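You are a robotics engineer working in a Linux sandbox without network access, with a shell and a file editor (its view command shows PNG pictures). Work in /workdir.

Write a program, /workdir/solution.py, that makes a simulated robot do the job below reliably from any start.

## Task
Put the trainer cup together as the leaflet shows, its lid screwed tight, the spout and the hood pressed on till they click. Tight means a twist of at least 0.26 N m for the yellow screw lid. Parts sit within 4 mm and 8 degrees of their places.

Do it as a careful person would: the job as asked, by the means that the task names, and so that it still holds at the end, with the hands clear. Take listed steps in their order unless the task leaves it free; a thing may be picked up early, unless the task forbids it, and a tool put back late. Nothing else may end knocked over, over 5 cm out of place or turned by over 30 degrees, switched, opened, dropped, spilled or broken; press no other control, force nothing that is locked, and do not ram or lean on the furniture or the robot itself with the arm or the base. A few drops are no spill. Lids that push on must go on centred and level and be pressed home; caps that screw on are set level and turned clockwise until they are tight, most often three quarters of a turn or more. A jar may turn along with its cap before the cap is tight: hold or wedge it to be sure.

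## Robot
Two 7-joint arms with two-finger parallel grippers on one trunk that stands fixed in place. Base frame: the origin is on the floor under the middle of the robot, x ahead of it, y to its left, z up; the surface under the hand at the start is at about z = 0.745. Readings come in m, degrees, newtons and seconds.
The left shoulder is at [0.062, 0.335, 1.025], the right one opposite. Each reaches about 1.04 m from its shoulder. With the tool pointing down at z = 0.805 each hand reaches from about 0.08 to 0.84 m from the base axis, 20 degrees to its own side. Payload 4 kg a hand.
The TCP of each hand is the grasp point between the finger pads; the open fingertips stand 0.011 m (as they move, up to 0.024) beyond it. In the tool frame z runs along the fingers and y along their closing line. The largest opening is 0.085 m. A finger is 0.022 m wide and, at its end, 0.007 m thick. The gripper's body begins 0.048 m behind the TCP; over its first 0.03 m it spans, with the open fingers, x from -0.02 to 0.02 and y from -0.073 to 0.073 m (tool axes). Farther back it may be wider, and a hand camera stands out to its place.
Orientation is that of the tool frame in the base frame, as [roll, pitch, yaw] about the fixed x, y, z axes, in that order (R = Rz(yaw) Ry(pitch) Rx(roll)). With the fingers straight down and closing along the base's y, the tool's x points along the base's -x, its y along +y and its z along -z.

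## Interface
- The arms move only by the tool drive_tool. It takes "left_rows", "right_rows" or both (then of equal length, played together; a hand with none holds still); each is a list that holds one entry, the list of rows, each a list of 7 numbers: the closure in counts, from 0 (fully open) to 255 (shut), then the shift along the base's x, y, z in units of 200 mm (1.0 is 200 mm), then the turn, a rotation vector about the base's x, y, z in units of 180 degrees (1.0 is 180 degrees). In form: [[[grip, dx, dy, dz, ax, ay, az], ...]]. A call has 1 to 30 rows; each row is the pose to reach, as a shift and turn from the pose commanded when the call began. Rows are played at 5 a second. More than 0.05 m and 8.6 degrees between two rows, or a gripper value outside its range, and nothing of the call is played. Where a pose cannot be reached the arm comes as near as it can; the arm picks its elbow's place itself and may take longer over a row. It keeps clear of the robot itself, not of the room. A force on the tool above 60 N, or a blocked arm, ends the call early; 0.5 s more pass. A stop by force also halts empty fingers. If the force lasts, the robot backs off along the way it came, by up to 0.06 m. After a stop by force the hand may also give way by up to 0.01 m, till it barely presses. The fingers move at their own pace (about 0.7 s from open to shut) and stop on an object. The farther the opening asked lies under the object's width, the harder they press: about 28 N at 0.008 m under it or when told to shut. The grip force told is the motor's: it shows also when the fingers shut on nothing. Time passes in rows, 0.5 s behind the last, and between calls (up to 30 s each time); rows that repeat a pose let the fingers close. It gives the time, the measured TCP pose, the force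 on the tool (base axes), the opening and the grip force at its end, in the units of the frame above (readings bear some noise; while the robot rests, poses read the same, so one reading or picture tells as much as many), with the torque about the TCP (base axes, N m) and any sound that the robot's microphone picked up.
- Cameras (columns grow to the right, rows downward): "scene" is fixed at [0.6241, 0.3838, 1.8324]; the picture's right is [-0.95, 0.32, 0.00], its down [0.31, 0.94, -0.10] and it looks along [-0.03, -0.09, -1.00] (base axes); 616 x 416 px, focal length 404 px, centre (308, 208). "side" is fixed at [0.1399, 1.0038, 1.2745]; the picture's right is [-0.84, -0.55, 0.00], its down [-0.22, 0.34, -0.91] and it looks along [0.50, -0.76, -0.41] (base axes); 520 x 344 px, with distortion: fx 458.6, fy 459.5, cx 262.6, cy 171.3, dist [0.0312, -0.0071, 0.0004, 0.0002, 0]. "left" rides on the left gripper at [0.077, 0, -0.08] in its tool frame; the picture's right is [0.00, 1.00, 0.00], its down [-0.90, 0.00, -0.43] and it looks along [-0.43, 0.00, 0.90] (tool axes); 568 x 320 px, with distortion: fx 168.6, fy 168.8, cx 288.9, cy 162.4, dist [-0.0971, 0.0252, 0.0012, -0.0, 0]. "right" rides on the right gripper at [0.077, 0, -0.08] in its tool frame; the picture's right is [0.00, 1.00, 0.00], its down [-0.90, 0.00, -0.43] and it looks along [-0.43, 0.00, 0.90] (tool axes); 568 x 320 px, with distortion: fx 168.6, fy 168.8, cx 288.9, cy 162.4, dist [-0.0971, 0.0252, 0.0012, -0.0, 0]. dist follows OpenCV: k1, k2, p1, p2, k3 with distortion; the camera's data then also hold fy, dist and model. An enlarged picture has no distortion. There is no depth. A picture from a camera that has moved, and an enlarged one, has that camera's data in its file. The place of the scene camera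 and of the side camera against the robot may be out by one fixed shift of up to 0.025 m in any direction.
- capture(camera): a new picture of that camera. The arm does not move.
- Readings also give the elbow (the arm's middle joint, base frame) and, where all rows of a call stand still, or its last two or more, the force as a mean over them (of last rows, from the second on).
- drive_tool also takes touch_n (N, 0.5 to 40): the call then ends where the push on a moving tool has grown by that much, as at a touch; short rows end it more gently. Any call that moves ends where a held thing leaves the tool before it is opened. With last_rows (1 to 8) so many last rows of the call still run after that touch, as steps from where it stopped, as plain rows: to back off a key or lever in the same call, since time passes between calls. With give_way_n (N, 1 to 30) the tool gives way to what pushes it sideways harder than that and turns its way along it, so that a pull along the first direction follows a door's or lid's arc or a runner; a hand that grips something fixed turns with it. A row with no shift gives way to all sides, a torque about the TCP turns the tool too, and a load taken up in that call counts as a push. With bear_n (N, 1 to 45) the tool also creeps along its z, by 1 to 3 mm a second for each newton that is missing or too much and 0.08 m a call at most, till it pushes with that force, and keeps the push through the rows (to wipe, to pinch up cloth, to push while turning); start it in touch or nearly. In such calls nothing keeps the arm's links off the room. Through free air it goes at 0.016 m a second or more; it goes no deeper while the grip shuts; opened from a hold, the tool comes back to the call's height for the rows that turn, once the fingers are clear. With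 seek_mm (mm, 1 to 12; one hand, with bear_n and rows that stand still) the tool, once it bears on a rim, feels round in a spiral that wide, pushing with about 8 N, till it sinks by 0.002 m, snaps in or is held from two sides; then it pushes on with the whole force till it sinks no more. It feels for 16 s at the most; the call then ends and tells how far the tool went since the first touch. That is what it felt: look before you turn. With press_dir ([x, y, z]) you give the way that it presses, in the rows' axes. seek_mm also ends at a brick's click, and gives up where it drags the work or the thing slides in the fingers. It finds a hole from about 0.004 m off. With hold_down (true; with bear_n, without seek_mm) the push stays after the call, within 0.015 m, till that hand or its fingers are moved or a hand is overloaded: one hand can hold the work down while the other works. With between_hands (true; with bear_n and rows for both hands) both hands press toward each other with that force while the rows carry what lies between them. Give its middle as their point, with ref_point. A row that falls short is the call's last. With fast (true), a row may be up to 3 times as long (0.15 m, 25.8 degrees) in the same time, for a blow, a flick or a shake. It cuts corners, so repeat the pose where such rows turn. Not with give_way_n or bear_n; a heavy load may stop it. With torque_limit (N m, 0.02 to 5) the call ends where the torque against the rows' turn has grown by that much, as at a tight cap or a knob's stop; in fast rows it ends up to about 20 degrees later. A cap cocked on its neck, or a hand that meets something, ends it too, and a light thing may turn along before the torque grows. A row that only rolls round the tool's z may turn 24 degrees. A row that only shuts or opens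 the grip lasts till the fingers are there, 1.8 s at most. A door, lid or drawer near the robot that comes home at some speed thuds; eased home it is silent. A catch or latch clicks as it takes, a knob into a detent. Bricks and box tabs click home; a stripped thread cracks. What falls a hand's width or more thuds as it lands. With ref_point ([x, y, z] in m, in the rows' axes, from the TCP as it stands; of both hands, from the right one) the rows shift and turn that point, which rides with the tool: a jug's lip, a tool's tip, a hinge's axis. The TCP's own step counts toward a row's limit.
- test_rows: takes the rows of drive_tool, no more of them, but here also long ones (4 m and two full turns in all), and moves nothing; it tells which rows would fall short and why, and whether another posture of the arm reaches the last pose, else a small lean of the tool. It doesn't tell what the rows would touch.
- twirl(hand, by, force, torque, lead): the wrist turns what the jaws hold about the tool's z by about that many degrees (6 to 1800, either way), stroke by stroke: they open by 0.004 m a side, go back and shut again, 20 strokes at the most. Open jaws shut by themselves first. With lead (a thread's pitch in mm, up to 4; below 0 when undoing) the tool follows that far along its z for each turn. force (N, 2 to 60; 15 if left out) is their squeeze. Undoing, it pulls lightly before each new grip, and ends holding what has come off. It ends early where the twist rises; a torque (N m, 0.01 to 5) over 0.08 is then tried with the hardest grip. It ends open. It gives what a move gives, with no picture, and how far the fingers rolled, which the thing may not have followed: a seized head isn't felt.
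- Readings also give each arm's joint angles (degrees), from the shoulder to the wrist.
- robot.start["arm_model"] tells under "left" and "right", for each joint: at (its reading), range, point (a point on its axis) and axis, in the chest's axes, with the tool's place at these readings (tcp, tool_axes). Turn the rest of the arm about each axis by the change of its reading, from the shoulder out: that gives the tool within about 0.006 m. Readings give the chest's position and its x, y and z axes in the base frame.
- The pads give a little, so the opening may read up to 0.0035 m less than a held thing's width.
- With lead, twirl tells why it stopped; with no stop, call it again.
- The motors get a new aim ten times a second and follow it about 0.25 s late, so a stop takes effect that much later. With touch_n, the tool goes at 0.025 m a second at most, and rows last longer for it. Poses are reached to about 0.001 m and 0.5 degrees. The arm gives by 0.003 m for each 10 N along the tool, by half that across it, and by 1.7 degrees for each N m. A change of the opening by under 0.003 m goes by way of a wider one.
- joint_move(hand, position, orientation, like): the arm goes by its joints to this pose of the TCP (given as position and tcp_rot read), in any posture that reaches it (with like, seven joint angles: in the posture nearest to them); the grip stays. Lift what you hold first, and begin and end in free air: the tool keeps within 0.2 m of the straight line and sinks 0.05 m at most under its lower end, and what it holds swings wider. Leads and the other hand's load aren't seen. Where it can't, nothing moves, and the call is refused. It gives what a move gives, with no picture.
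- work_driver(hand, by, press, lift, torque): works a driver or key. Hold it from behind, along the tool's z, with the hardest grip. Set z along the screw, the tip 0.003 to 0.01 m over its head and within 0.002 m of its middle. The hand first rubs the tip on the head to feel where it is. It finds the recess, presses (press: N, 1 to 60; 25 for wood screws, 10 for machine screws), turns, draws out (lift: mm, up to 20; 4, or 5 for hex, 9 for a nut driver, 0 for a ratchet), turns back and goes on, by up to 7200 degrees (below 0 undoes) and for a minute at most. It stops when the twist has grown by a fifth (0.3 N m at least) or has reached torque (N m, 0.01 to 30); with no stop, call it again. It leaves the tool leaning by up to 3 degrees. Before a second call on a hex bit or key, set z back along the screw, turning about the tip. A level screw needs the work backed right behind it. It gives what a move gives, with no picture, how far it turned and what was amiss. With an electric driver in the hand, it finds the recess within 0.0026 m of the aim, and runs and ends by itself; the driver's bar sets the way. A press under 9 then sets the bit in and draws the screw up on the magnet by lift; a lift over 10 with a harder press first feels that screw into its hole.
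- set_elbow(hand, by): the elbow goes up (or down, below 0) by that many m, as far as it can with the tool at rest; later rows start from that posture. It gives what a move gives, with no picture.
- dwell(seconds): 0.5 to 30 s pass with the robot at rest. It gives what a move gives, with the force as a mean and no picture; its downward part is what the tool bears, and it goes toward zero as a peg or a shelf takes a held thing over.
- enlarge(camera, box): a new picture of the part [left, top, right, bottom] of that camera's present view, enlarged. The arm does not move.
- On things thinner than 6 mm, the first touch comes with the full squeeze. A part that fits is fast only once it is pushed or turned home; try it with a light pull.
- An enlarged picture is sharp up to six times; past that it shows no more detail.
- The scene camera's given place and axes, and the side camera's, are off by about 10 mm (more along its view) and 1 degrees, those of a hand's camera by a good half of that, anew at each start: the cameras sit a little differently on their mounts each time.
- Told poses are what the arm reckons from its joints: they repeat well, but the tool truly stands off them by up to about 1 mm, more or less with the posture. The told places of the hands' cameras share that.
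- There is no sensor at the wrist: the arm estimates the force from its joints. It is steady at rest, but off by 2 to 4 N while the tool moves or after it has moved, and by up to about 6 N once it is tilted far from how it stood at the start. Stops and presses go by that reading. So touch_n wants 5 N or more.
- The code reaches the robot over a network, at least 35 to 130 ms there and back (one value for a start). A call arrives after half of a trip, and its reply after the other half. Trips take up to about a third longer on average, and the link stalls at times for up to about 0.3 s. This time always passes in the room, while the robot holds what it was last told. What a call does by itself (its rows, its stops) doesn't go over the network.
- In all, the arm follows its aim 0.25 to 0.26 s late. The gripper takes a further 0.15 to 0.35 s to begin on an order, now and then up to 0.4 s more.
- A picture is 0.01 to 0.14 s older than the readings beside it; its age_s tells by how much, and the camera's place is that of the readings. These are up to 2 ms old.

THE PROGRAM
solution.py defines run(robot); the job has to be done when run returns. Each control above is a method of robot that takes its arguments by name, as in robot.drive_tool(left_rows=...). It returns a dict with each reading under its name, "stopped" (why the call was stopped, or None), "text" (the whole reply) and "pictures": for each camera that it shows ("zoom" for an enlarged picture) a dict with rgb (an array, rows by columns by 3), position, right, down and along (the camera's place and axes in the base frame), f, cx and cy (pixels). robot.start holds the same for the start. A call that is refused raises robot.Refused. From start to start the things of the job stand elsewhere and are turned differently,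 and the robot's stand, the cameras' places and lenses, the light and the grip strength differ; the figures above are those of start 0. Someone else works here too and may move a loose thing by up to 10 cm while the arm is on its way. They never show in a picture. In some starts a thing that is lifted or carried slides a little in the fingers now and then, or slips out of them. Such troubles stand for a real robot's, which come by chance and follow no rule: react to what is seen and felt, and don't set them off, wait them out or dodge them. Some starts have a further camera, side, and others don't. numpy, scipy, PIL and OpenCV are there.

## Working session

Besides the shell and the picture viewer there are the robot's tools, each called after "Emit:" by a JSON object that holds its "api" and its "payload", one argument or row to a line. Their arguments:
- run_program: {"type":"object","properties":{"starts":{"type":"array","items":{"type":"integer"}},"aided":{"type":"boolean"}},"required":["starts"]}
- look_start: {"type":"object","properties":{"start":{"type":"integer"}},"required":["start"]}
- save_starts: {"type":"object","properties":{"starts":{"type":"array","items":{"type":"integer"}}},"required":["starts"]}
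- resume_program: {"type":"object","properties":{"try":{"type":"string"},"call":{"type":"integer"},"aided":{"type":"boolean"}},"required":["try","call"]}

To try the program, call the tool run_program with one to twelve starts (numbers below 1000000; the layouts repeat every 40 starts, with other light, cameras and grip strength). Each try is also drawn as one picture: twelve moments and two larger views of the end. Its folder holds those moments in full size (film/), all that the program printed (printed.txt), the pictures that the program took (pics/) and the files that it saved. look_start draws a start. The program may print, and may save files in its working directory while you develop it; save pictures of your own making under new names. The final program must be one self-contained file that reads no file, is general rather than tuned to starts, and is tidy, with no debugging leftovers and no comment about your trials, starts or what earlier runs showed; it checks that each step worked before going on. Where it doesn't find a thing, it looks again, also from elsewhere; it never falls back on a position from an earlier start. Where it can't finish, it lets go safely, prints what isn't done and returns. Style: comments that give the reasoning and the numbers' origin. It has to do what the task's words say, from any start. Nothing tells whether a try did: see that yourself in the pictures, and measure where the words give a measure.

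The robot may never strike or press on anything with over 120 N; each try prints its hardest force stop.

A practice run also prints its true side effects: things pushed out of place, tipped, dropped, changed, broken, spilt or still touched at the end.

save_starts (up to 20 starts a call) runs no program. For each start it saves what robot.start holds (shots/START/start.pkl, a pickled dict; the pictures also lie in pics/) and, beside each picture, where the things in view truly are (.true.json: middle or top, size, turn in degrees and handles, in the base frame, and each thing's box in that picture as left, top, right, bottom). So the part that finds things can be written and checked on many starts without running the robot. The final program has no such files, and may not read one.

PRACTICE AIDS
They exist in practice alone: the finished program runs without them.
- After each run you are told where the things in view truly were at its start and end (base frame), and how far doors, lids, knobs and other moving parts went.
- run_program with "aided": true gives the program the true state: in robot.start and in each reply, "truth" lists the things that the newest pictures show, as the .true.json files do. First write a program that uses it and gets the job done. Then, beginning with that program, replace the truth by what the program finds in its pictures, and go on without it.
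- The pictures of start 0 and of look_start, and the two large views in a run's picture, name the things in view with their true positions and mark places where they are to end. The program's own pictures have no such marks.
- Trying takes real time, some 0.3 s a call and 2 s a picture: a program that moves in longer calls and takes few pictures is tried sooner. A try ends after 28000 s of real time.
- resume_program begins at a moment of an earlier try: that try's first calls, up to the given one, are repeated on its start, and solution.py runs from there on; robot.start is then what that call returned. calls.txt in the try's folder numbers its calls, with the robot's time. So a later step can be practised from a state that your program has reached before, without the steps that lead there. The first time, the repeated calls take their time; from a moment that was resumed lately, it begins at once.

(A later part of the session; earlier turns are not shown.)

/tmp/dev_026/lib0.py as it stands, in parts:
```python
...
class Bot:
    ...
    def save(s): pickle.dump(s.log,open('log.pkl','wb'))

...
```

View /workdir/runs/052_start192/film.png

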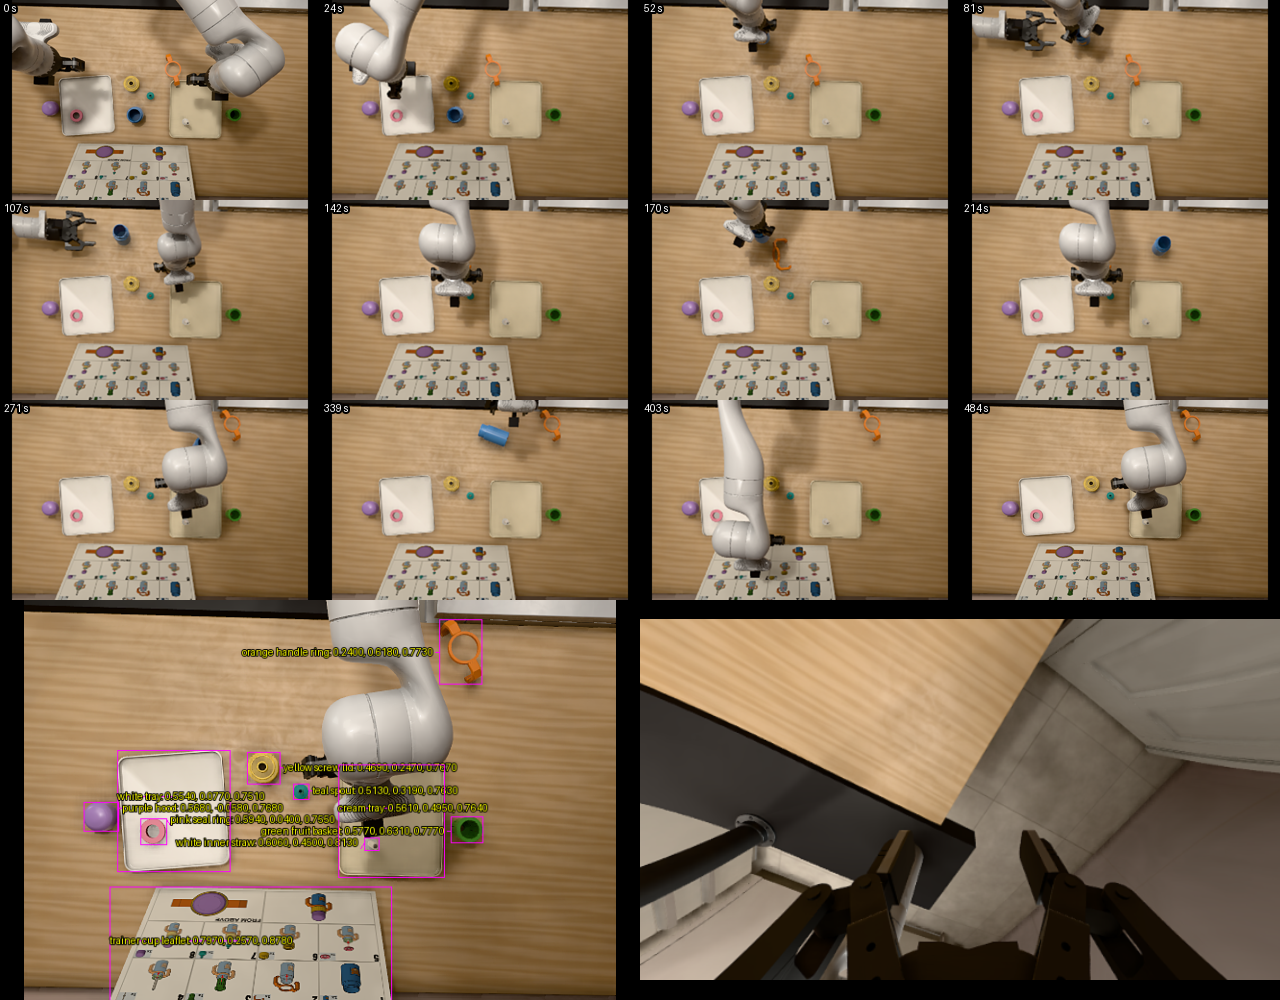

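```bash
cd /workdir && cp solution.py final_052.py.txt && rm -rf dev_bak_052 && cp -r dev dev_bak_052 && ls runs/052_start192 runs/052_start192/film && ls runs/052_start192/pics | grep png | tr '\n' ' ' ; echo; cut -c1-170 runs/052_start192/calls.txt | sed -n 1,140p
```

```text
runs/052_start192:
calls.txt
film
film.png
pics
printed.txt
solution.py

runs/052_start192/film:
00_0s.png
01_24s.png
02_52s.png
03_81s.png
04_107s.png
05_142s.png
06_170s.png
07_214s.png
08_271s.png
09_339s.png
10_403s.png
11_484s.png
000_left.png 000_right.png 000_scene.png 000_side.png 006_zoom.png 007_zoom.png 009_zoom.png 011_zoom.png 013_zoom.png 014_zoom.png 017_zoom.png 018_zoom.png 021_zoom.png 022_zoom.png 025_zoom.png 036_zoom.png 040_zoom.png 044_zoom.png 045_zoom.png 053_zoom.png 059_zoom.png 061_zoom.png 062_zoom.png 066_zoom.png 079_zoom.png 080_zoom.png 081_zoom.png 083_zoom.png 084_zoom.png 087_zoom.png 088_zoom.png 090_zoom.png 093_zoom.png 095_zoom.png 097_zoom.png 103_zoom.png 104_zoom.png 108_zoom.png 127_zoom.png 128_zoom.png 130_zoom.png 131_zoom.png 133_zoom.png 136_zoom.png 138_zoom.png 140_zoom.png 149_zoom.png 167_zoom.png 168_zoom.png 170_zoom.png 171_zoom.png 173_zoom.png 176_zoom.png 178_zoom.png 180_zoom.png 186_zoom.png 187_zoom.png 190_zoom.png 200_zoom.png 201_zoom.png 203_zoom.png 204_zoom.png 206_zoom.png 208_zoom.png 210_zoom.png 212_zoom.png 221_zoom.png 233_zoom.png 234_zoom.png 237_zoom.png 238_zoom.png 240_zoom.png 241_zoom.png 243_zoom.png 244_zoom.png 246_zoom.png 247_zoom.png 249_zoom.png 250_zoom.png 252_zoom.png 253_zoom.png 256_zoom.png 258_zoom.png 260_zoom.png 262_zoom.png 264_zoom.png 265_zoom.png 267_zoom.png 268_zoom.png 270_zoom.png 271_zoom.png 273_zoom.png 274_zoom.png 280_zoom.png 281_zoom.png 283_zoom.png 284_zoom.png 286_zoom.png 287_zoom.png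 289_zoom.png 290_zoom.png 292_zoom.png 293_zoom.png 296_zoom.png 297_zoom.png 299_zoom.png 300_zoom.png 302_zoom.png 304_zoom.png 306_zoom.png 308_zoom.png 310_zoom.png 311_zoom.png 313_zoom.png 314_zoom.png 317_zoom.png 318_zoom.png 320_zoom.png 321_zoom.png 
1 5.7 s joint_move
2 13.5 s joint_move
3 15.8 s drive_tool
4 15.8 s enlarge
5 15.9 s enlarge
6 18.5 s drive_tool
7 18.5 s enlarge
8 18.6 s enlarge
9 21.1 s drive_tool
10 21.1 s enlarge
11 21.2 s enlarge
12 24.4 s drive_tool
13 24.4 s enlarge
14 24.4 s enlarge
15 39.5 s drive_tool
16 39.6 s enlarge
17 39.9 s enlarge
18 41.3 s drive_tool
19 43.5 s drive_tool
20 43.5 s enlarge
21 44.5 s drive_tool
22 46.0 s drive_tool
23 47.0 s drive_tool
24 52.2 s drive_tool
25 54.2 s drive_tool
26 55.8 s drive_tool
27 60.0 s drive_tool
28 60.0 s enlarge
29 64.7 s drive_tool
30 66.8 s drive_tool
31 66.8 s enlarge
32 75.2 s joint_move
33 79.0 s drive_tool
34 79.0 s enlarge
35 79.1 s enlarge
36 80.5 s drive_tool
37 83.0 s drive_tool
38 84.6 s drive_tool
39 88.9 s drive_tool
40 90.5 s drive_tool
41 90.5 s enlarge
42 92.5 s drive_tool
43 93.8 s drive_tool
44 95.8 s drive_tool
45 97.1 s drive_tool
46 97.2 s enlarge
47 100.5 s drive_tool
48 100.5 s enlarge
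49 100.8 s enlarge
50 102.2 s drive_tool
51 104.0 s drive_tool
52 104.0 s enlarge
53 105.6 s drive_tool
54 106.5 s drive_tool
55 109.0 s drive_tool
56 110.2 s drive_tool
57 111.5 s drive_tool
58 113.3 s joint_move
59 116.1 s drive_tool
60 123.6 s joint_move
61 126.1 s drive_tool
62 126.2 s enlarge
63 126.2 s enlarge
64 126.3 s enlarge
65 129.1 s drive_tool
66 129.2 s enlarge
67 129.2 s enlarge
68 132.4 s drive_tool
69 132.4 s enlarge
70 132.5 s enlarge
71 138.9 s drive_tool
72 138.9 s enlarge
73 141.9 s drive_tool
74 141.9 s enlarge
75 144.9 s drive_tool
76 144.9 s enlarge
77 147.7 s drive_tool
78 147.7 s enlarge
79 152.6 s drive_tool
80 153.6 s drive_tool
81 155.9 s joint_move
82 159.7 s drive_tool
83 159.7 s enlarge
84 160.0 s enlarge
85 161.3 s drive_tool
86 163.4 s drive_tool
87 163.5 s enlarge
88 164.4 s drive_tool
89 166.0 s drive_tool
90 166.9 s drive_tool
91 170.1 s drive_tool
92 171.4 s drive_tool
93 179.7 s joint_move
94 182.0 s drive_tool
95 184.3 s drive_tool
96 185.8 s drive_tool
97 187.2 s drive_tool
98 188.3 s drive_tool
99 189.4 s drive_tool
100 197.9 s joint_move
101 200.7 s drive_tool
102 200.7 s enlarge
103 200.8 s enlarge
104 203.9 s drive_tool
105 203.9 s enlarge
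106 204.0 s enlarge
107 210.9 s drive_tool
108 210.9 s enlarge
109 213.9 s drive_tool
110 213.9 s enlarge
111 216.9 s drive_tool
112 216.9 s enlarge
113 219.7 s drive_tool
114 219.7 s enlarge
115 225.4 s drive_tool
116 226.3 s drive_tool
117 228.7 s joint_move
118 229.8 s drive_tool
119 230.6 s drive_tool
120 234.6 s joint_move
121 237.0 s drive_tool
122 237.0 s enlarge
123 238.0 s drive_tool
124 241.6 s drive_tool
125 242.9 s drive_tool
126 245.7 s drive_tool
127 247.6 s drive_tool
128 253.2 s joint_move
129 255.9 s drive_tool
130 258.1 s drive_tool
131 259.4 s drive_tool
132 260.7 s drive_tool
133 261.9 s drive_tool
134 263.6 s drive_tool
135 270.7 s joint_move
136 274.6 s drive_tool
137 274.6 s enlarge
138 274.7 s enlarge
139 277.9 s drive_tool
140 277.9 s enlarge
```

```bash
cd /workdir && sed -n 278,650p dev/p4_job.py
```

```text
                if locate(part, [view], poses) and distance(part.position(), before[:3, 3]) < 0.012:
                    part.pose = before      # within this look's own error
        return view

    # ------------------------------------------------------------ picking up

    def rims(self, view, around):
        """Columns along the trays' rims near a place: where the wood ends at something pale."""
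        grid = level_grid(around[:2] - 0.06, around[:2] + 0.06, 2 * MM, TABLE + RIM * 0.7)
        coloured = np.any([view.mask(part) for part in PARTS if part is not STRAW], 0)
        pale = ~view.wood() & ~grown(coloured, 3) & view.lit()
        pale = cv2.morphologyEx(np.uint8(view.at(pale, grid) > 0.5), cv2.MORPH_OPEN, np.ones((3, 3)))
        wood = cv2.morphologyEx(np.uint8(view.at(view.wood(), grid) > 0.5), cv2.MORPH_OPEN, np.ones((3, 3)))
        return [[x, y, 1.5 * MM, TABLE + RIM] for x, y, _ in grid[(pale > 0) & grown(wood, 3)][::2]]

    def plan_grip(self, part, extra=(), blocked=()):
        """The grip with the most room round the hand, tilted only as far as reach and room demand; or None.

        The score is in mm of room. A tilt, a wrist turned far aside and a closing line that was
        blocked before each cost some of them.
        """
        columns = self.columns(without=part)[len(self.fixtures) * (part is STRAW):] + list(extra)
        if part is RING:
            columns += [column(carry(part.place(), piece)) for piece in part.pieces[1:]]
        columns = [c for c in columns if distance(c, part.position()) < 0.25]
        cup = [column(carry(p.place(), piece)) for p in stack() if p is not part for piece in p.pieces]
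        behind = np.array([max(part.position()[0] + 0.035, 0.65), 0, TABLE])    # the leaflet may begin here
        points, outward = hand_points(part.width + PLAY), heading(part.position() - self.left.shoulder)
        best = (-np.inf, None)
        for tilt, aside in product(range(-30, 51, 10), range(-150, 151, 10)):
            grip = grip_pose(part, outward + aside, tilt)
            hand = carry(grip, points)
            if room(hand, cup, 1) > -2 * MM and self.left.reaches(grip, moved(grip, UP * 0.09)):
                free = min(room(hand, columns, 0.012), ((behind - hand[points[:, 2] < -0.045]) @ LEAFLET).min())
                failed = sum(abs(wrap(outward + aside - bearing, 180)) < 35 for bearing in blocked)
                cost = max(0.2 * tilt, -0.5 * tilt) + 0.02 * abs(aside) + 5 * (abs(aside) > 120) + 15 * failed
                best = max(best, (free / MM - cost, grip), key=lambda choice: choice[0])
        return best[1]

    def pick(self, part):
        """Takes a part from above. It is measured anew from 0.09 m, and again between the fingers."""
        left, blocked = self.left, []
        for _ in range(8):
            self.stand_up(part)
            grip = self.plan_grip(part)
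            crowded = room(carry(grip, hand_points(OPEN)), self.right_columns(), 1) < 0.04
            if part.carrier is None and (crowded or distance(self.right.reading("elbow"), grip[:3, 3]) < 0.3):
                self.park_right()
            left.set_fingers(part.width + PLAY, wait=False)
            self.travel(moved(grip, UP * 0.09))
            before = part.position()
            view = self.glance(before)
            left.aim(left.pose)
            if part is RING and not self.cup_ready():
                raise Trouble("the cup has left its place")
            if distance(part.position(), before) > 0.02:
                continue
            if not self.measure(part):
                part.lost = True
                continue
            grip = self.plan_grip(part, self.rims(view, part.position()) if part.tips < RIM else [], blocked)
            if grip is None:
                continue
            if abs(wrap(bearing_of(grip) - left.bearing)) > 25:
                self.travel(moved(grip, UP * 0.09), rest=0)
            left.move(moved(grip, UP * 0.07), moved(grip, UP * (part.height - part.tips + 8 * MM)), step=0.03)
            if left.feel(grip, rest=2):
                blocked.append(bearing_of(grip))
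            elif self.close_on(part):
                return
            left.move(moved(left.goal, UP * 0.06), step=0.025)
        raise Trouble(f"the {part.name} could not be picked up")

    def close_on(self, part):
        """A last look, since the part may have been moved; then the fingers shut and lift it."""
        left = self.left
        if not self.measure(part, (6, 3, 1.5, 1)):
            return False
        wanted = grip_pose(part, bearing_of(left.pose), slant_of(inverse(left.pose) @ part.place()))
        error = wanted[:3, 3] - left.position()
        if np.linalg.norm(error) > 8 * MM:      # beyond the fingers' play
            return False
        if np.linalg.norm(error) > 1.2 * MM:
            left.feel(moved(left.goal, error))
        if not left.grasp(part.width):
            left.set_fingers(part.width + PLAY)
            return False
        self.take(part)
        part.pose = moved(part.pose, (0, -carry(part.pose, part.pivot)[1], 0))      # the pads centre it
        left.move(moved(left.goal, UP * (0.05 if part is STRAW else 0.02)), step=0.012)     # the straw off its peg
        return True

    def take(self, part):
        """The gripped part goes with the hand. From under a handle it is drawn out, lest it tip the cup as it rises."""
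        left, beside = self.left, part.carrier is None and RING in self.seated and part is not CUP
        part.put(part.place(), left)
        ring, load = (carry(p.place(), p.points)[:, :2] for p in (RING, part))
        if not beside or outside_by(ring, load).min() > 4 * MM:
            return
        hand, columns = carry(left.pose, hand_points(left.width)), self.columns()
        choices, outward = [], heading(part.middle() - CUP.position())
        for aside in range(-60, 61, 15):
            free = 0.005
            for length in np.arange(5, 61, 5) * MM:     # room for the hand all along, and for the part at the end
                way = turn(UP * (outward + aside)) @ (length, 0, 0)
                free = room(hand + way, columns, free)
                choices.append((2 * free + min(outside_by(ring, load + way[:2]).min(), 0.01) - 0.05 * length, way))
        way = max(choices, key=lambda choice: choice[0])[1]
        raised = moved(left.goal, UP * 3 * MM)      # off the table; a handle ends 36 mm above it
        left.move(raised, moved(raised, way), step=0.008, rest=1)

    # ------------------------------------------------------------ putting down

    def upright(self, part, foot, bearing):
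        """The left hand's pose, with that bearing, that stands the held part upright on `foot`."""
        T = moved(self.left.pose, vector=righting(part.place()))
        T = moved(T, vector=UP * (bearing - bearing_of(T)))
        return moved(T, foot - carry(T, part.pose[:3, 3]))

    def choose_bearing(self, part, foot):
        """The fingers should close about along y, which the camera at the side judges worst."""
        bearings = np.arange(-165, 150, 15)
        if part is RING:    # its handles go along x, square to the bear
            level = moved(self.left.pose, vector=righting(part.place()))
            bearing = bearing_of(level) - heading(level[:3, :3] @ part.pose[:3, 0])
            bearings = wrap(bearing + np.array([0, 180]) + 10) - 10
        poses = [self.upright(part, foot, bearing) for bearing in bearings]
        strains = np.array([self.left.strain(T) for T in poses])
        return bearings[np.argmin(20 * strains + abs(wrap(bearings, 180)) + abs(bearings) / 6)]

    def release(self, part, carrier=None):
        self.left.set_fingers(self.left.width + PLAY)
        part.put(part.place(), carrier)

    def bare_wood(self, low, high):
        """A grid on the table, and how far the bare wood reaches round each of its points."""
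        grid = level_grid(low, high, 4 * MM, TABLE)
        # Each view that shows a point votes, for wood a little more strongly than against it.
        votes = np.sum([view.at(view.wood() - 0.45 * view.lit(), grid) for view in self.views], 0)
        wood = cv2.morphologyEx(np.uint8(votes > 0.5), cv2.MORPH_CLOSE, np.ones((3, 3)))
        return grid, cv2.distanceTransform(np.pad(wood, 1), cv2.DIST_L2, 5)[1:-1, 1:-1] * 4 * MM

    def choose_spot(self, part):
        """The hand's pose that rests the held part on bare wood, where it is easy to take again."""
        left, columns = self.left, self.columns()
        if self.site is not None:       # the cup's site and the right hand's way to it stay free
            columns += [[self.site[0], self.site[1] - back, 0.06, TABLE + 0.01] for back in np.arange(0, 0.5, 0.05)]
        tilt = best_rest(part, slant_of(part.pose))[1]
        points = np.vstack([hand_points(left.width + PLAY), carry(part.pose, part.points[::3])])
        grid, bare = (values[::7, ::7] for values in self.bare_wood((0.1, -0.25), (0.7, 0.9)))
        choices = []
        for (spot, wood), bearing in product(zip(grid[bare > 0.03], bare[bare > 0.03]), range(-120, 121, 20)):
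            if 0.3 < distance(spot, left.shoulder) < 0.56:      # the middle of the arm's reach
                T = pose(axes=tool_axes(bearing, tilt))
                T = moved(T, spot - carry(T @ part.pose, UP * part.height / 2))
                T = moved(T, UP * (TABLE - carry(T, points)[:, 2].min()))
                free = room(np.vstack([carry(T, points), carry(T @ pose(-0.05 * UP), points)]), columns, 0.03)
                if free > 0.005 and carry(T, points)[:, 0].max() < 0.68:    # short of the leaflet
                    choices.append((3 * free + room(spot[None], columns, 0.1) + min(wood, 0.08)
                                    - 0.1 * distance(spot, part.position()), T))
        for _, T in sorted(choices, key=lambda choice: -choice[0]):
            if left.swivel_for(moved(T, UP * 0.024), T) is not None:
                return T
        raise Trouble(f"there is no free place for the {part.name}")

    def set_down(self, part):
        """Puts the held part down on a free spot, as nearly upright as its hold allows."""
        left, T = self.left, self.choose_spot(part)
        self.swoop(moved(T, UP * 0.024), T)
        left.feel(moved(T, -UP * MM), step=4 * MM)
        self.release(part)
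        left.move(left.goal @ pose(-0.05 * UP), step=0.015)
        self.withdraw()

    # ------------------------------------------------------------ righting a fallen part

    def plan_side_grip(self, part, failed):
        """The TCP's pose in a fallen part's frame: with room, and turning it as far up as can be; or None."""
        x, z, width = np.multiply(SIDE_GRIP[part], MM)
        columns = [c for c in self.columns(without=part) if distance(c, part.position()) < 0.4]
        points, shut, floor = hand_points(width + PLAY), hand_points(width), part.lowest() + 0.5 * MM
        rolls, sides = ((90, -90), (x, -x)) if part is RING else (range(0, 360, 10), (0,))
        # Where on the pads it is held (mm along the tool's x, and from their end): flat things near a corner.
        holds = [(0, 8), (0, 4)] + [(8, 3), (-8, 3)] * (part in (SEAL, SPOUT))
        # From nearer to the ring's axis, the inner finger would meet the handle's own bend.
        slants = [slant for slant in range(-135, 181, 15) if part is not RING or 60 <= abs(slant) <= 135]
        choices = []
        for side, roll, slant, (across, depth) in product(sides, rolls, slants, holds):
            axes = tool_axes(roll, slant)
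            grip = pose((side, 0, z) - axes @ (across * MM, 0, fingertip(width) - depth * MM), axes)
            T = part.place() @ grip
            # The hand points more down than sideways, closes about level, and stays off the table.
            if T[2, 2] < -0.6 and abs(T[2, 1]) < 0.4 and carry(T, shut)[:, 2].min() > floor:
                free = room(np.vstack([carry(T, points), carry(T @ pose(-0.09 * UP), points)]), columns, 0.008)
                rest, tilt = best_rest(part, slant)
                again = sum(np.linalg.norm(turn_vector(T[:3, :3] @ other[:3, :3].T)) < 20 for other in failed)
                awkward = (abs(tilt) + 180 - lean(T)) / 20 + 0.3 * max(tilt - 60, 0) + 20 * abs(T[2, 1])
                if free > 0:        # scored in mm of room, like a grip from above
                    choices.append((free / MM + depth / 2 - rest / 5 - awkward - 12 * again, grip))
        for _, grip in sorted(choices, key=lambda choice: -choice[0]):
            T = part.place() @ grip
            if self.left.swivel_for(T @ pose(-0.09 * UP), T) is not None:
                return grip
        return None

    def turn_over(self, part, grip, failed):
        """Takes a part from its side and puts it down further up. It has to be found again then."""
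        left, width = self.left, SIDE_GRIP[part][2] * MM
        left.set_fingers(width + PLAY, wait=False)
        self.swoop(part.place() @ grip @ pose(-0.09 * UP), part.place() @ grip)
        part.lost = True
        if fit([(self.close_up(part), part)], {part: spread((6, 6, 0), (0, 0, 3))})[0] < 0.4:
            return self.withdraw()
        left.aim(left.pose)
        left.move(part.place() @ grip @ pose(-0.06 * UP), step=0.02)
        left.feel(part.place() @ grip, rest=2)
        if left.grasp(width):
            self.take(part)
            return self.set_down(part)
        failed.append(part.place() @ grip)
        left.set_fingers(width + PLAY)
        left.move(left.goal @ pose(-0.05 * UP), step=0.02)
        self.withdraw()

    def stand_up(self, part):
        """Finds a part that is lost, and rights it or moves it till it can be taken from above."""
        failed = []
        for _ in range(7):
            if part.lost:
                self.search(part)
            if not part.fallen() and self.plan_grip(part) is not None:
                return
            self.park_right()
            grip, aside = self.plan_side_grip(part, failed), CUP.position() - part.middle()
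            by_cup = part is not CUP and part.carrier is None and np.hypot(*aside[:2]) < 0.11
            if by_cup and part is RING:
                self.faced = False          # the bare cup is the easier one to take away
                self.pick(CUP)
                self.set_down(CUP)
            elif grip is not None:
                self.turn_over(part, grip, failed)
            elif by_cup and RING in self.seated:
                self.adjust(LID if LID in self.fast else CUP, 0, slide=np.copysign(0.07, aside[1]))
            else:
                raise Trouble(f"there is no room to take the {part.name}")
            part.lost = True
        raise Trouble(f"the {part.name} could not be stood up")

    # ------------------------------------------------------------ the cup

    def choose_site(self):
        """Bare wood near the robot, with room for the right hand to come in from the right."""
        grid, free = self.bare_wood((0.10, -0.05), (0.65, 0.50))
        for x, y, radius, _ in self.columns(without=CUP):
            free = np.minimum(free, np.hypot(grid[..., 0] - x, np.minimum(grid[..., 1] - y, 0)) - radius)
        x, y = grid[..., 0], grid[..., 1]
        score = np.minimum(free, 0.12) - 0.1 * np.abs(y - 0.21)
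        score[(x < 0.275) | (x > 0.48) | (y < 0.15) | (y > 0.28)] = -1      # where both arms work well
        best = np.unravel_index(score.argmax(), score.shape)
        if free[best] < 0.045:      # the cup's radius, and half as much again
            raise Trouble("there is no free place for the cup")
        return grid[best]

    def cup_ready(self):
        """A cup that has left its site is stood back as long as it is bare."""
        return self.faced and (RING in self.seated or distance(CUP.position(), self.site) < 0.03)

    def place_cup(self):
        """Stands the cup on its site, sets both cameras by it, and turns its bear to the right."""
        left, right = self.left, self.right
        if CUP.carrier is left or CUP.lost or self.site is None or distance(CUP.position(), self.site) > 0.03:
            if CUP.carrier is not left:
                self.pick(CUP)
            self.site = self.choose_site()
            bearing = self.choose_bearing(CUP, self.site)
            self.travel(self.upright(CUP, self.site + UP * 0.024, bearing))
            left.feel(self.upright(CUP, self.site - UP * 0.015, bearing), rest=0, step=4 * MM)
            self.release(CUP)
        CUP.put(pose([*CUP.position()[:2], TABLE]))
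        unmoved = [part for part, place in self.first.items() if distance(part.position(), place) < 0.01]
        sightings = [sighting for part in unmoved if not part.lost for sighting in in_sight(self.views, part)]
        for bearing in (-100, 80):      # from opposite sides, the left camera's error shows double
            self.over_cup(bearing, rest=3)
            sightings.append((left.look(CUP.middle(), 0.07), CUP))
        if (fit(sightings[-1:], {CUP: table_spread(CUP)})[0] < CUP.share
                or min(self.calibrate(sightings)[-2:]) < CUP.share):
            CUP.lost = True
            raise Trouble("the cup is not where it was put")
        CUP.put(pose([*CUP.position()[:2], TABLE]))
        self.watch()
        view = right.look(CUP.middle(), 0.075)
        right.camera.balance([view])
        if fit([(view, CUP)], {right.camera: spread(5, 0.5)}, (12, 6, 3, 1.5, 1))[0] < 0.5:
            raise Trouble("the right camera does not see the cup")
        self.face_bear()
        self.faced = True

    def side_view(self):
        view = self.right.look(CUP.middle(), 0.07)
        if fit([(view, CUP)], {CUP: spread((2, 1, 0))})[0] < 0.4:
            raise Trouble("the cup is not where it was")
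        return view

    def adjust(self, part, bearing, angle=0, slide=0):
        """Takes hold of a part where it stands, and turns it, or slides the whole cup along y by it."""
        left, grip = self.left, grip_pose(part, bearing)
        if part is CUP and RING in self.seated:     # the ring covers the foot of the neck
            grip = moved(grip, UP * 4 * MM)
        left.set_fingers(part.width + PLAY, wait=False)
        if left.pose[2, 3] > grip[2, 3] + 0.01:
            self.over_cup(bearing, rest=0)
            if left.feel(grip):
                raise Trouble(f"the left hand cannot get round the {part.name}")
        else:
            left.roll(bearing - left.bearing)
        left.grasp(part.width)
        if slide:
            left.move(moved(left.goal, (0, slide, 0)), step=0.012)
        else:
            left.roll(angle)
        left.set_fingers(part.width + PLAY)
        part.put(moved(part.place(), vector=UP * angle), part.carrier)
        CUP.put(moved(CUP.place(), (0, slide, 0)))

    def face_bear(self):
        """Turns the bear to the right camera, so that the right hand can get between the handles."""
        for _ in range(7):
            angle = bear_angle(self.side_view())
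            if angle is not None and abs(angle) < 4:
                return
            angle = 150 if angle is None else angle     # the camera sees as much of the cup at once
            self.adjust(CUP, angle / 2 - 10, -angle)
        raise Trouble("the cup's bear label was not found")

    def read_turns(self):
        """Reads how the cup is turned, and the ring on it. False if the bear or the handles do not show."""
        view, ring = self.side_view(), RING.place()
        angle, fits = bear_angle(view), []
        if angle is not None:
            CUP.put(pose(CUP.position(), turn(UP * angle)))
        RING.put(ring, RING.carrier)
        if RING not in self.seated:
            return angle is not None
        for yaw in sorted(range(-48, 49, 12), key=abs):
            RING.put(pose(self.seat(RING), turn(UP * (heading(ring[:3, 0]) + yaw))), CUP)
            fits.append((fit([(view, RING)], {RING: spread((1, 1, 0.5), (0.3, 0.3, 8))})[0], RING.pose))
            if fits[-1][0] > 0.75:
                break
        share, RING.pose = max(fits, key=lambda choice: choice[0])
        if share < RING.share:
            RING.put(ring, CUP)
        return angle is not None and share >= RING.share

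    def swing_handles(self, angle):
        """Turns the ring by one handle, with the fingers as a loose fork, far enough out to clear the lid."""
        left, bearing = self.left, wrap(heading(RING.place()[:3, 0]), 180)
        tips = RING.position() + turn(UP * bearing) @ np.multiply((53, 0, 40), MM)
        fork = pose(tips + UP * fingertip(HANDLE), tool_axes(bearing))
        left.set_fingers(HANDLE + PLAY, wait=False)
        self.travel(moved(fork, UP * 0.05))
        if not left.feel(fork):
            left.set_fingers(HANDLE + 2 * MM)
            angle += np.copysign(1, angle)      # for the fork's own play
            arc = [moved(fork, vector=UP * angle * share, about=RING.position()) for share in np.linspace(0.1, 1, 10)]
            left.move(*arc, rest=1)
            left.set_fingers(HANDLE + PLAY)
        left.move(moved(left.goal, UP * 0.05), step=0.02)
        self.over_cup(left.bearing)

    def square_handles(self):
        """The ring lies loose, so a knock or a slip of the cup may leave it askew. True once it is seen square."""
        self.watch()
        for _ in range(4):
```

```bash
cd /workdir && cut -c1-170 runs/052_start192/calls.txt | sed -n 140,215p | tr '\n' ';'; echo; cat runs/052_start192/printed.txt; python3 - <<'E'
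from PIL import Image
import glob
fs=sorted(glob.glob('runs/052_start192/film/*.png'))[4:11]
ims=[Image.open(f).convert('RGB') for f in fs]
print([i.size for i in ims])
w,h=ims[0].size
W=Image.new('RGB',(w*3,h*2))
for k,i in enumerate(ims[1:7]): W.paste(i,((k%3)*w,(k//3)*h))
W.save('/tmp/f192.png')
E
```

```text
140 277.9 s enlarge;141 278.0 s enlarge;142 283.0 s drive_tool;143 283.0 s enlarge;144 285.8 s drive_tool;145 285.8 s enlarge;146 288.6 s drive_tool;147 288.6 s enlarge;148 291.2 s drive_tool;149 291.2 s enlarge;150 294.2 s drive_tool;151 295.2 s drive_tool;152 299.1 s joint_move;153 302.8 s drive_tool;154 302.9 s enlarge;155 303.1 s enlarge;156 304.4 s drive_tool;157 306.6 s drive_tool;158 306.6 s enlarge;159 307.6 s drive_tool;160 308.9 s drive_tool;161 309.9 s drive_tool;162 312.1 s drive_tool;163 313.3 s drive_tool;164 314.6 s drive_tool;165 316.4 s joint_move;166 319.2 s drive_tool;167 319.2 s enlarge;168 319.3 s enlarge;169 322.4 s drive_tool;170 322.5 s enlarge;171 322.5 s enlarge;172 327.3 s drive_tool;173 327.3 s enlarge;174 330.3 s drive_tool;175 330.3 s enlarge;176 333.3 s drive_tool;177 333.3 s enlarge;178 335.9 s drive_tool;179 335.9 s enlarge;180 339.1 s drive_tool;181 340.1 s drive_tool;182 343.3 s joint_move;183 344.5 s drive_tool;184 345.3 s drive_tool;185 350.8 s joint_move;186 353.4 s drive_tool;187 353.4 s enlarge;188 354.4 s drive_tool;189 357.9 s drive_tool;190 359.3 s drive_tool;191 362.6 s drive_tool;192 364.3 s drive_tool;193 369.2 s joint_move;194 370.3 s drive_tool;195 371.1 s drive_tool;196 373.4 s joint_move;197 376.3 s drive_tool;198 376.3 s enlarge;199 376.4 s enlarge;200 379.5 s drive_tool;201 379.6 s enlarge;202 379.6 s enlarge;203 383.8 s drive_tool;204 383.8 s enlarge;205 383.8 s enlarge;206 387.2 s drive_tool;207 387.3 s enlarge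;208 387.3 s enlarge;209 391.3 s drive_tool;210 391.3 s enlarge;211 391.4 s enlarge;212 394.7 s drive_tool;213 394.8 s enlarge;214 394.8 s enlarge;215 397.8 s drive_tool;
While putting on the handle ring: the left hand was stopped in row 10 (left hand): the held thing left the tool; the commanded pose is now the measured one.
While putting on the handle ring: the left hand was stopped in row 8 (left hand): the held thing left the tool; the commanded pose is now the measured one.
While putting on the handle ring: the left arm was stopped (left hand): the held thing left the tool; the commanded pose is now the measured one.
While putting on the handle ring: the cup is nowhere to be seen.
While putting on the handle ring: the cup is nowhere to be seen.
Not done: putting on the handle ring, putting on the fruit basket, putting on the straw, putting on the seal ring, putting on the screw lid, tightening the lid, putting on the spout, putting on the hood, checking the handles
[(640, 400), (640, 400), (640, 400), (640, 400), (640, 400), (640, 400), (640, 400)]
```

View /tmp/f192.png

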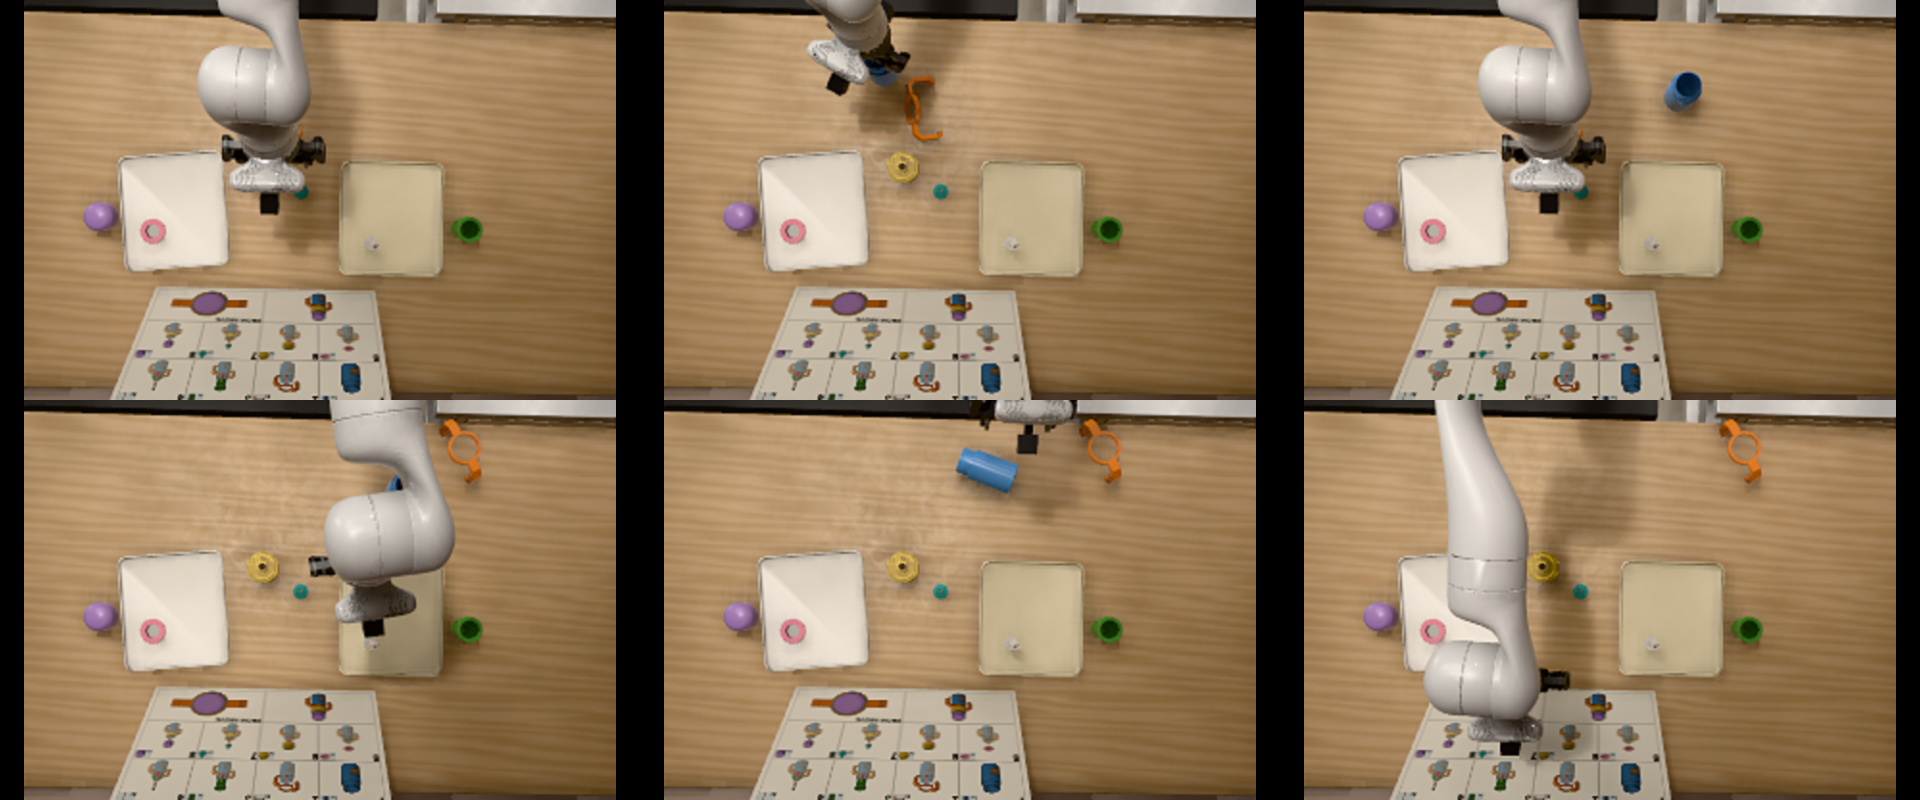

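```bash
cd /workdir && cat dev/p3_arm.py
```

```text
# ---------------------------------------------------------------- the arms

OPEN = 0.0853                       # the opening at 0 counts; it falls evenly to nothing at 255
UPPER, FORE, WRIST = 0.421, 0.314, 0.31     # shoulder to elbow, to wrist, to TCP (arm model)
REACH = (0.26, 0.715)               # shoulder to wrist, with 2 cm to spare on both elbow limits
BENDS = np.array([100, 105, 160])   # degrees that the wrist's three joints take with ease
HIGH = 1.04                         # a TCP this high is over all things, and under the wall cabinet
TRUNK = 0.27                        # the wrist keeps this far from the robot's axis, to clear its trunk
TOUCH = 6                           # N; the force reading is off by up to 4 while the tool moves


def fingertip(opening):
    """How far the fingertips stand beyond the TCP: 11 mm open, 24 shut, as they swing on links of 57 mm."""
    return 0.011 + np.sqrt(0.0567 ** 2 - (opening / 2 - 0.005) ** 2) - 0.0425


def block(spans, step):
    """Points that fill a box, given by its x, y and z spans in mm."""
    axes = [np.linspace(a, b, int(np.ceil(abs(b - a) / step)) + 1) for a, b in spans]
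    return np.stack(np.meshgrid(*axes), -1).reshape(-1, 3) * MM


def finger_blocks(opening, step=99):
    """Pad, stiffener and link of each finger, in the tool frame, as the other hand's camera shows them."""
    w, e = opening / 2 / MM, fingertip(opening) / MM
    return [block((x, np.multiply(y, side), z), step) for side in (1, -1) for x, y, z in (
        ((-11, 11), (w, w + 7), (e - 38, e)), ((-8, 8), (w + 7, w + 13), (e - 45, e - 7)),
        ((-18, 18), (w, w + 31), (e - 62, e - 40)))]


# The gripper's body, its base, the camera, its housing and the wrist, each a few mm too large.
HAND = np.vstack([block(spans, 25) for spans in (
    ((-23, 23), (-78, 78), (-97, -47)), ((-60, 45), (-48, 48), (-180, -84)),
    ((45, 103), (-17, 17), (-120, -84)), ((45, 84), (-49, 49), (-175, -140)))]
    + [block(((-55, 55), (-55, 55), (-360, -200)), 55)])
PALM = block(((-22, 22), (-45, 45), (-85, -47)), 99)    # what the hand's own camera sees of its body


def hand_points(opening):
    """Points all over the hand, in the tool frame."""
    return np.vstack([HAND, *finger_blocks(opening, 8)])


def column(points):
    """An upright cylinder round the points: x, y, radius, top. Obstacles are kept as these."""
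    centre = (points.min(0) + points.max(0)) / 2
    return [*centre[:2], np.hypot(*(points - centre)[:, :2].T).max(), points[:, 2].max()]


def gaps(points, columns):
    """For each point and column: how far the point is beside it, and how far above it."""
    x, y, radius, top = np.reshape(columns, (-1, 4)).T
    return np.hypot(points[:, :1] - x, points[:, 1:2] - y) - radius, points[:, 2:] - top


def room(points, columns, most):
    """How far the points stay from the columns, up to `most`; below 0 if they are inside one."""
    return np.maximum(*gaps(points, columns)).min(initial=most)


def bearing_of(T):
    """The bearing of tool_axes, read from the closing line, which stays about level."""
    return wrap(heading(T[:3, 1]) + 90)


def joint_angles(axes):
    """Angles about z, y and z that make up a rotation, with the first of them near zero."""
    a, b, c = Rotation.from_matrix(axes).as_euler("ZYZ", degrees=True)
    return [a, b, c] if abs(a) < 100 else [wrap(a + 180), -b, wrap(c + 180)]


class Arm(Body):
    """One arm. `pose` is where its TCP was measured, `goal` where it was last sent."""

    def __init__(self, robot, hand):
        super().__init__()
        self.robot, self.hand, self.camera = robot, hand, Camera()
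        self.readings, self.clicked, self.other = {}, False, None
        self.closure, self.width = 0, 0             # what the fingers were told, and what they shut on
        self.note(robot.start)
        self.lens = robot.start["pictures"][hand]
        self.mount = inverse(self.pose) @ camera_pose(self.lens)
        self.shoulder = np.add(robot.start["chest position"], robot.start["arm_model"][hand]["point"][1])
        self.goal, self.bearing = self.pose, 0      # `bearing` counts on beyond half a turn

    def reading(self, name):
        return self.readings[f"{self.hand}_{name}"]

    def note(self, reply):
        """Takes in a reply's readings, if it has any."""
        if f"{self.hand}_position" in reply:
            self.readings = reply
            self.pose = pose(self.reading("position"),
                             Rotation.from_euler("xyz", self.reading("tcp_rot"), degrees=True).as_matrix())

    def call(self, control, **arguments):
        """Every order to the robot goes through here, so that no reading and no click is missed."""
        reply = getattr(self.robot, control)(**arguments)
        self.note(reply)
        self.other.note(reply)
        self.clicked |= any(line.startswith("heard") and ("snap" in line or "click" in line)
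                            for line in reply["text"].splitlines())
        return reply

    def aim(self, T):
        self.goal = T
        self.bearing += wrap(bearing_of(T) - self.bearing)

    def play(self, poses, **options):
        """Plays one row for each pose, in drive_tool's units. Returns why it stopped early, or None."""
        while poses:
            rows = []
            for T in poses[:30]:
                vector = turn_vector(T[:3, :3] @ self.goal[:3, :3].T)
                if np.linalg.norm(vector) > 155:        # a rotation vector flips over at 180
                    break
                rows.append([self.closure, *map(float, np.r_[(T - self.goal)[:3, 3] / 0.2, vector / 180])])
            reply = self.call("drive_tool", **{f"{self.hand}_rows": [rows]}, **options)
            if reply["stopped"]:
                self.aim(self.pose)
                return reply["stopped"]
            self.aim(poses[len(rows) - 1])
            poses = poses[len(rows):]
            if "bear_n" in options:                     # the aim has crept on: 0.3 mm for each N
                sunk = self.pose[2, 3] - 0.3 * MM * options["bear_n"] - self.goal[2, 3]
                self.goal, poses = moved(self.goal, UP * sunk), [moved(T, UP * sunk) for T in poses]
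        return None

    def drive(self, *targets, step=45 * MM, rest=0, **options):
        """Straight lines through the targets, then `rest` rows to settle. A row may take 50 mm and 8.6 degrees."""
        poses = []
        for target in targets:
            start = poses[-1] if poses else self.goal
            shift, vector = (target - start)[:3, 3], turn_vector(target[:3, :3] @ start[:3, :3].T)
            count = int(np.ceil(max(np.linalg.norm(shift) / step, np.linalg.norm(vector) / 8.4, 0.1)))
            poses += [moved(start, shift * k / count, vector * k / count) for k in range(1, count + 1)]
        return self.play(poses + poses[-1:] * rest, **options)

    def feel(self, target, rest=1, step=5 * MM):
        """A slow drive that ends at a touch. Returns why it stopped early, or None."""
        return self.drive(target, step=step, rest=rest, touch_n=TOUCH)

    def move(self, *targets, **options):
        """A drive that nothing should stop."""
        stopped = self.drive(*targets, **options)
        if stopped:
            raise Trouble(f"the {self.hand} hand was {stopped}")
        if np.linalg.norm((self.pose - self.goal)[:3, 3]) > 0.012:      # more than its lag explains
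            self.aim(self.pose)
            raise Trouble(f"the {self.hand} arm fell short")

    def unwound(self, T):
        """A pose's bearing within the last joint's range, whose middle lies straight out from the shoulder."""
        middle = heading(T[:3, 3] - self.shoulder)
        return middle + wrap(bearing_of(T) - middle)

    def axes_at(self, joints):
        """The tool's axes at these joint angles, by the robot's own model of the arm."""
        model = self.robot.start["arm_model"][self.hand]
        turns = [turn(np.multiply(axis, angle - at)) for axis, angle, at in zip(model["axis"], joints, model["at"])]
        return np.linalg.multi_dot(turns + [np.transpose(model["tool_axes"])])

    def swing(self, T, joints, halvings=3):
        """Goes by the joints, high above the table, into the posture nearest to the one given."""
        try:
            reply = self.call("joint_move", hand=self.hand, position=T[:3, 3].tolist(), like=list(map(float, joints)),
                              orientation=Rotation.from_matrix(T[:3, :3]).as_euler("xyz", degrees=True).tolist())
        except self.robot.Refused:          # too much for one move, so it goes in two
            if not halvings:
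                raise
            between = np.add(self.reading("joint angles"), joints) / 2
            self.swing(self.overhead(pose((self.pose + T)[:3, 3] / 2, self.axes_at(between))), between, halvings - 1)
            return self.swing(T, joints, halvings - 1)
        self.bearing = self.unwound(T)
        self.aim(self.pose)
        if reply["stopped"]:
            raise Trouble(f"the {self.hand} arm was {reply['stopped']}")

    def roll(self, angle):
        """Turns the upright hand about the vertical."""
        count = int(np.ceil(abs(angle) / 90 + 1e-6))
        self.move(*[moved(self.goal, vector=UP * angle * k / count) for k in range(1, count + 1)], rest=1)

    def set_fingers(self, opening, wait=True):
        self.closure = int(np.clip(round(255 * (1 - opening / OPEN)), 0, 255))
        if wait:
            self.play([self.goal] * 2)

    def asked(self):
        """The opening that the fingers were told."""
        return OPEN * (1 - self.closure / 255)

    def load(self):
        return next((part for part in PARTS if part.carrier is self), None)

    def grasp(self, width):
        """Shuts the fingers on a thing that wide. False if they stop anywhere else."""
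        self.width = width
        self.set_fingers(width - 10 * MM)           # 8 mm under the width is the full squeeze
        return self.holds()

    def holds(self):
        return abs(self.reading("opening") - self.width) < 3.5 * MM     # the pads give that much

    def shortfall(self, T):
        """The level shift that would bring a pose within the arm's reach."""
        arm = carry(T, -WRIST * UP) - self.shoulder
        level = np.hypot(*arm[:2])
        near, far = np.sqrt(np.maximum(np.square(REACH) - arm[2] ** 2, 0))
        return np.append(arm[:2] / level, 0) * (np.clip(level, near, far) - level)

    def posture(self, T, swivel=0):
        """The joint angles for a pose, with the elbow up or swung to the left by `swivel` degrees."""
        arm = carry(T, -WRIST * UP) - self.shoulder
        way, span = arm / np.linalg.norm(arm), np.clip(np.linalg.norm(arm), *REACH)
        polar, raised, elbow = np.degrees(np.arccos([      # by the law of cosines
            way[2], (span ** 2 + UPPER ** 2 - FORE ** 2) / (2 * span * UPPER),
            (span ** 2 - UPPER ** 2 - FORE ** 2) / (2 * UPPER * FORE)]))
        upper = turn(-way * swivel) @ turn(UP * heading(arm)) @ turn([0, polar - raised + 1e-3, 0])
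        wrist = (upper @ turn([0, elbow, 0])).T @ T[:3, :3] @ turn(UP * 180)
        return np.r_[np.multiply(joint_angles(upper), (-1, 1, 1)), elbow, joint_angles(wrist)]

    def strain(self, T, swivel=0):
        """By how many mm and degrees a pose lies beyond the arm's easy reach."""
        lengths = np.linalg.norm(self.shortfall(T)) + max(TRUNK - distance(carry(T, -WRIST * UP), (0, 0)), 0)
        return lengths / MM + np.maximum(np.abs(self.posture(T, swivel)[4:]) - BENDS, 0).sum()

    def reaches(self, *poses, swivel=0):
        return not any(self.strain(T, swivel) for T in poses)

    def overhead(self, T):
        """The nearest pose at the height where the arm can swing freely."""
        high = moved(T, UP * max(HIGH - T[2, 3], 0))
        return moved(high, self.shortfall(high) * 1.01)

    def swivel_for(self, T, then):
        """The elbow's place that reaches two poses from overhead with the wrist least twisted, or None."""
        swivels = [swivel for swivel in (0, 25, 50, 75, -25) if self.reaches(self.overhead(T), T, then, swivel=swivel)]
        return min(swivels, key=lambda swivel: abs(self.posture(then, swivel)[4]) + abs(swivel) / 2, default=None)

    def route(self, target, columns, floor, bow=0):
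        """Poses to the target, bowed out sideways, with the hand and its load above the floor and the columns."""
        load = self.load()
        points = np.vstack([hand_points(max(self.reading("opening"), self.asked()))]
                           + [carry(part.pose, part.points[::3]) for part in [load] if part])
        swing, shift = self.unwound(target) - self.bearing, (target - self.goal)[:3, 3]
        length = distance(shift, (0, 0))
        tip = turn_vector(turn([0, 0, -swing]) @ target[:3, :3] @ self.goal[:3, :3].T)
        step, margin, slope = (0.018, 0.012, 2) if load else (0.04, 0.02, 1)    # a load keeps low, in short steps
        count = int(np.ceil(max(length / step, np.hypot(swing, np.linalg.norm(tip)) / 8, 1)))
        way, heights = [], []
        for t in np.linspace(0, 1, count + 1):
            aside = np.cross(UP, shift) * bow * np.sin(np.pi * t)
            T = moved(moved(self.goal, shift * t + aside, tip * t), vector=UP * swing * t)
            way.append(moved(T, self.shortfall(T)))
            beside, above = gaps(carry(way[-1], points), columns)
            lowest = min(carry(T, points)[:, 2].min() - floor, above[beside < margin + 0.01].min(initial=1))
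            heights.append(T[2, 3] + margin - lowest)
        heights[0], heights[-1] = max(heights[0], self.goal[2, 3]), max(heights[-1], target[2, 3])
        if not load:                                    # an empty hand rises and sinks only once
            heights = np.minimum(np.maximum.accumulate(heights), np.maximum.accumulate(heights[::-1])[::-1])
        run = np.linspace(0, length, count + 1)
        heights = (heights - slope * np.abs(run - run[:, None])).max(1)
        way = [moved(T, UP * (height - T[2, 3])) for T, height in zip(way, heights)]
        return [moved(T, self.shortfall(T)) for T in way + [target]]

    def travel(self, target, columns, floor, rest=2):
        """A load goes slowly, low, and round things rather than over them, so that a slip does little harm."""
        def risk(way):      # the length of the way, weighted by its height; never toward the table's edge
            x, y, z = np.transpose([T[:3, 3] for T in way])
            over_edge = x.min() < min(x[0], x[-1]) - 0.01
            return np.hypot(np.diff(x), np.diff(y)) @ (z[1:] - z.min() + 0.04) + over_edge
        if self.load():
            ways = [self.route(target, columns, floor, bow) for bow in np.linspace(-0.4, 0.4, 9)]
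            self.move(*min(ways, key=risk), step=0.024, rest=rest)
        else:
            self.move(*self.route(target, columns, floor), rest=rest)

    def look(self, centre=None, radius=None):
        """A view of a ball, or of all that the camera sees. The arm must be at rest and free."""
        size = np.array(self.lens["rgb"].shape[1::-1])
        box = np.r_[0, 0, size]
        if centre is not None:
            local = carry(inverse(self.pose @ self.mount @ self.camera.pose), centre)
            local = local + np.vstack([np.eye(3)[:2], -np.eye(3)[:2]]) * radius
            flat = np.clip(local[:, :2] / np.maximum(local[:, 2:], 0.01), -1.6, 1.6)
            square = (flat ** 2).sum(1, keepdims=True)
            k1, k2 = self.lens["dist"][:2]          # the box is cut from the distorted picture
            uv = flat * (1 + k1 * square + k2 * square ** 2) * self.lens["f"] + (self.lens["cx"], self.lens["cy"])
            half = size * np.clip((np.ptp(uv, axis=0) / size).max(), 1 / 6, 1) / 2      # sharp up to six times
            middle = np.clip((uv.min(0) + uv.max(0)) / 2, half, size - half)
            box = np.r_[middle - half, middle + half]
        picture = self.call("enlarge", camera=self.hand, box=[int(v) for v in box])["pictures"]["zoom"]
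        self.pose = camera_pose(picture) @ inverse(self.mount)      # steadier than the TCP's reading
        fingers = [carry(arm.pose, points) for arm in (self, self.other)
                   for points in finger_blocks(arm.reading("opening")) + [PALM]]
        return View(picture, self.camera, fingers)
```

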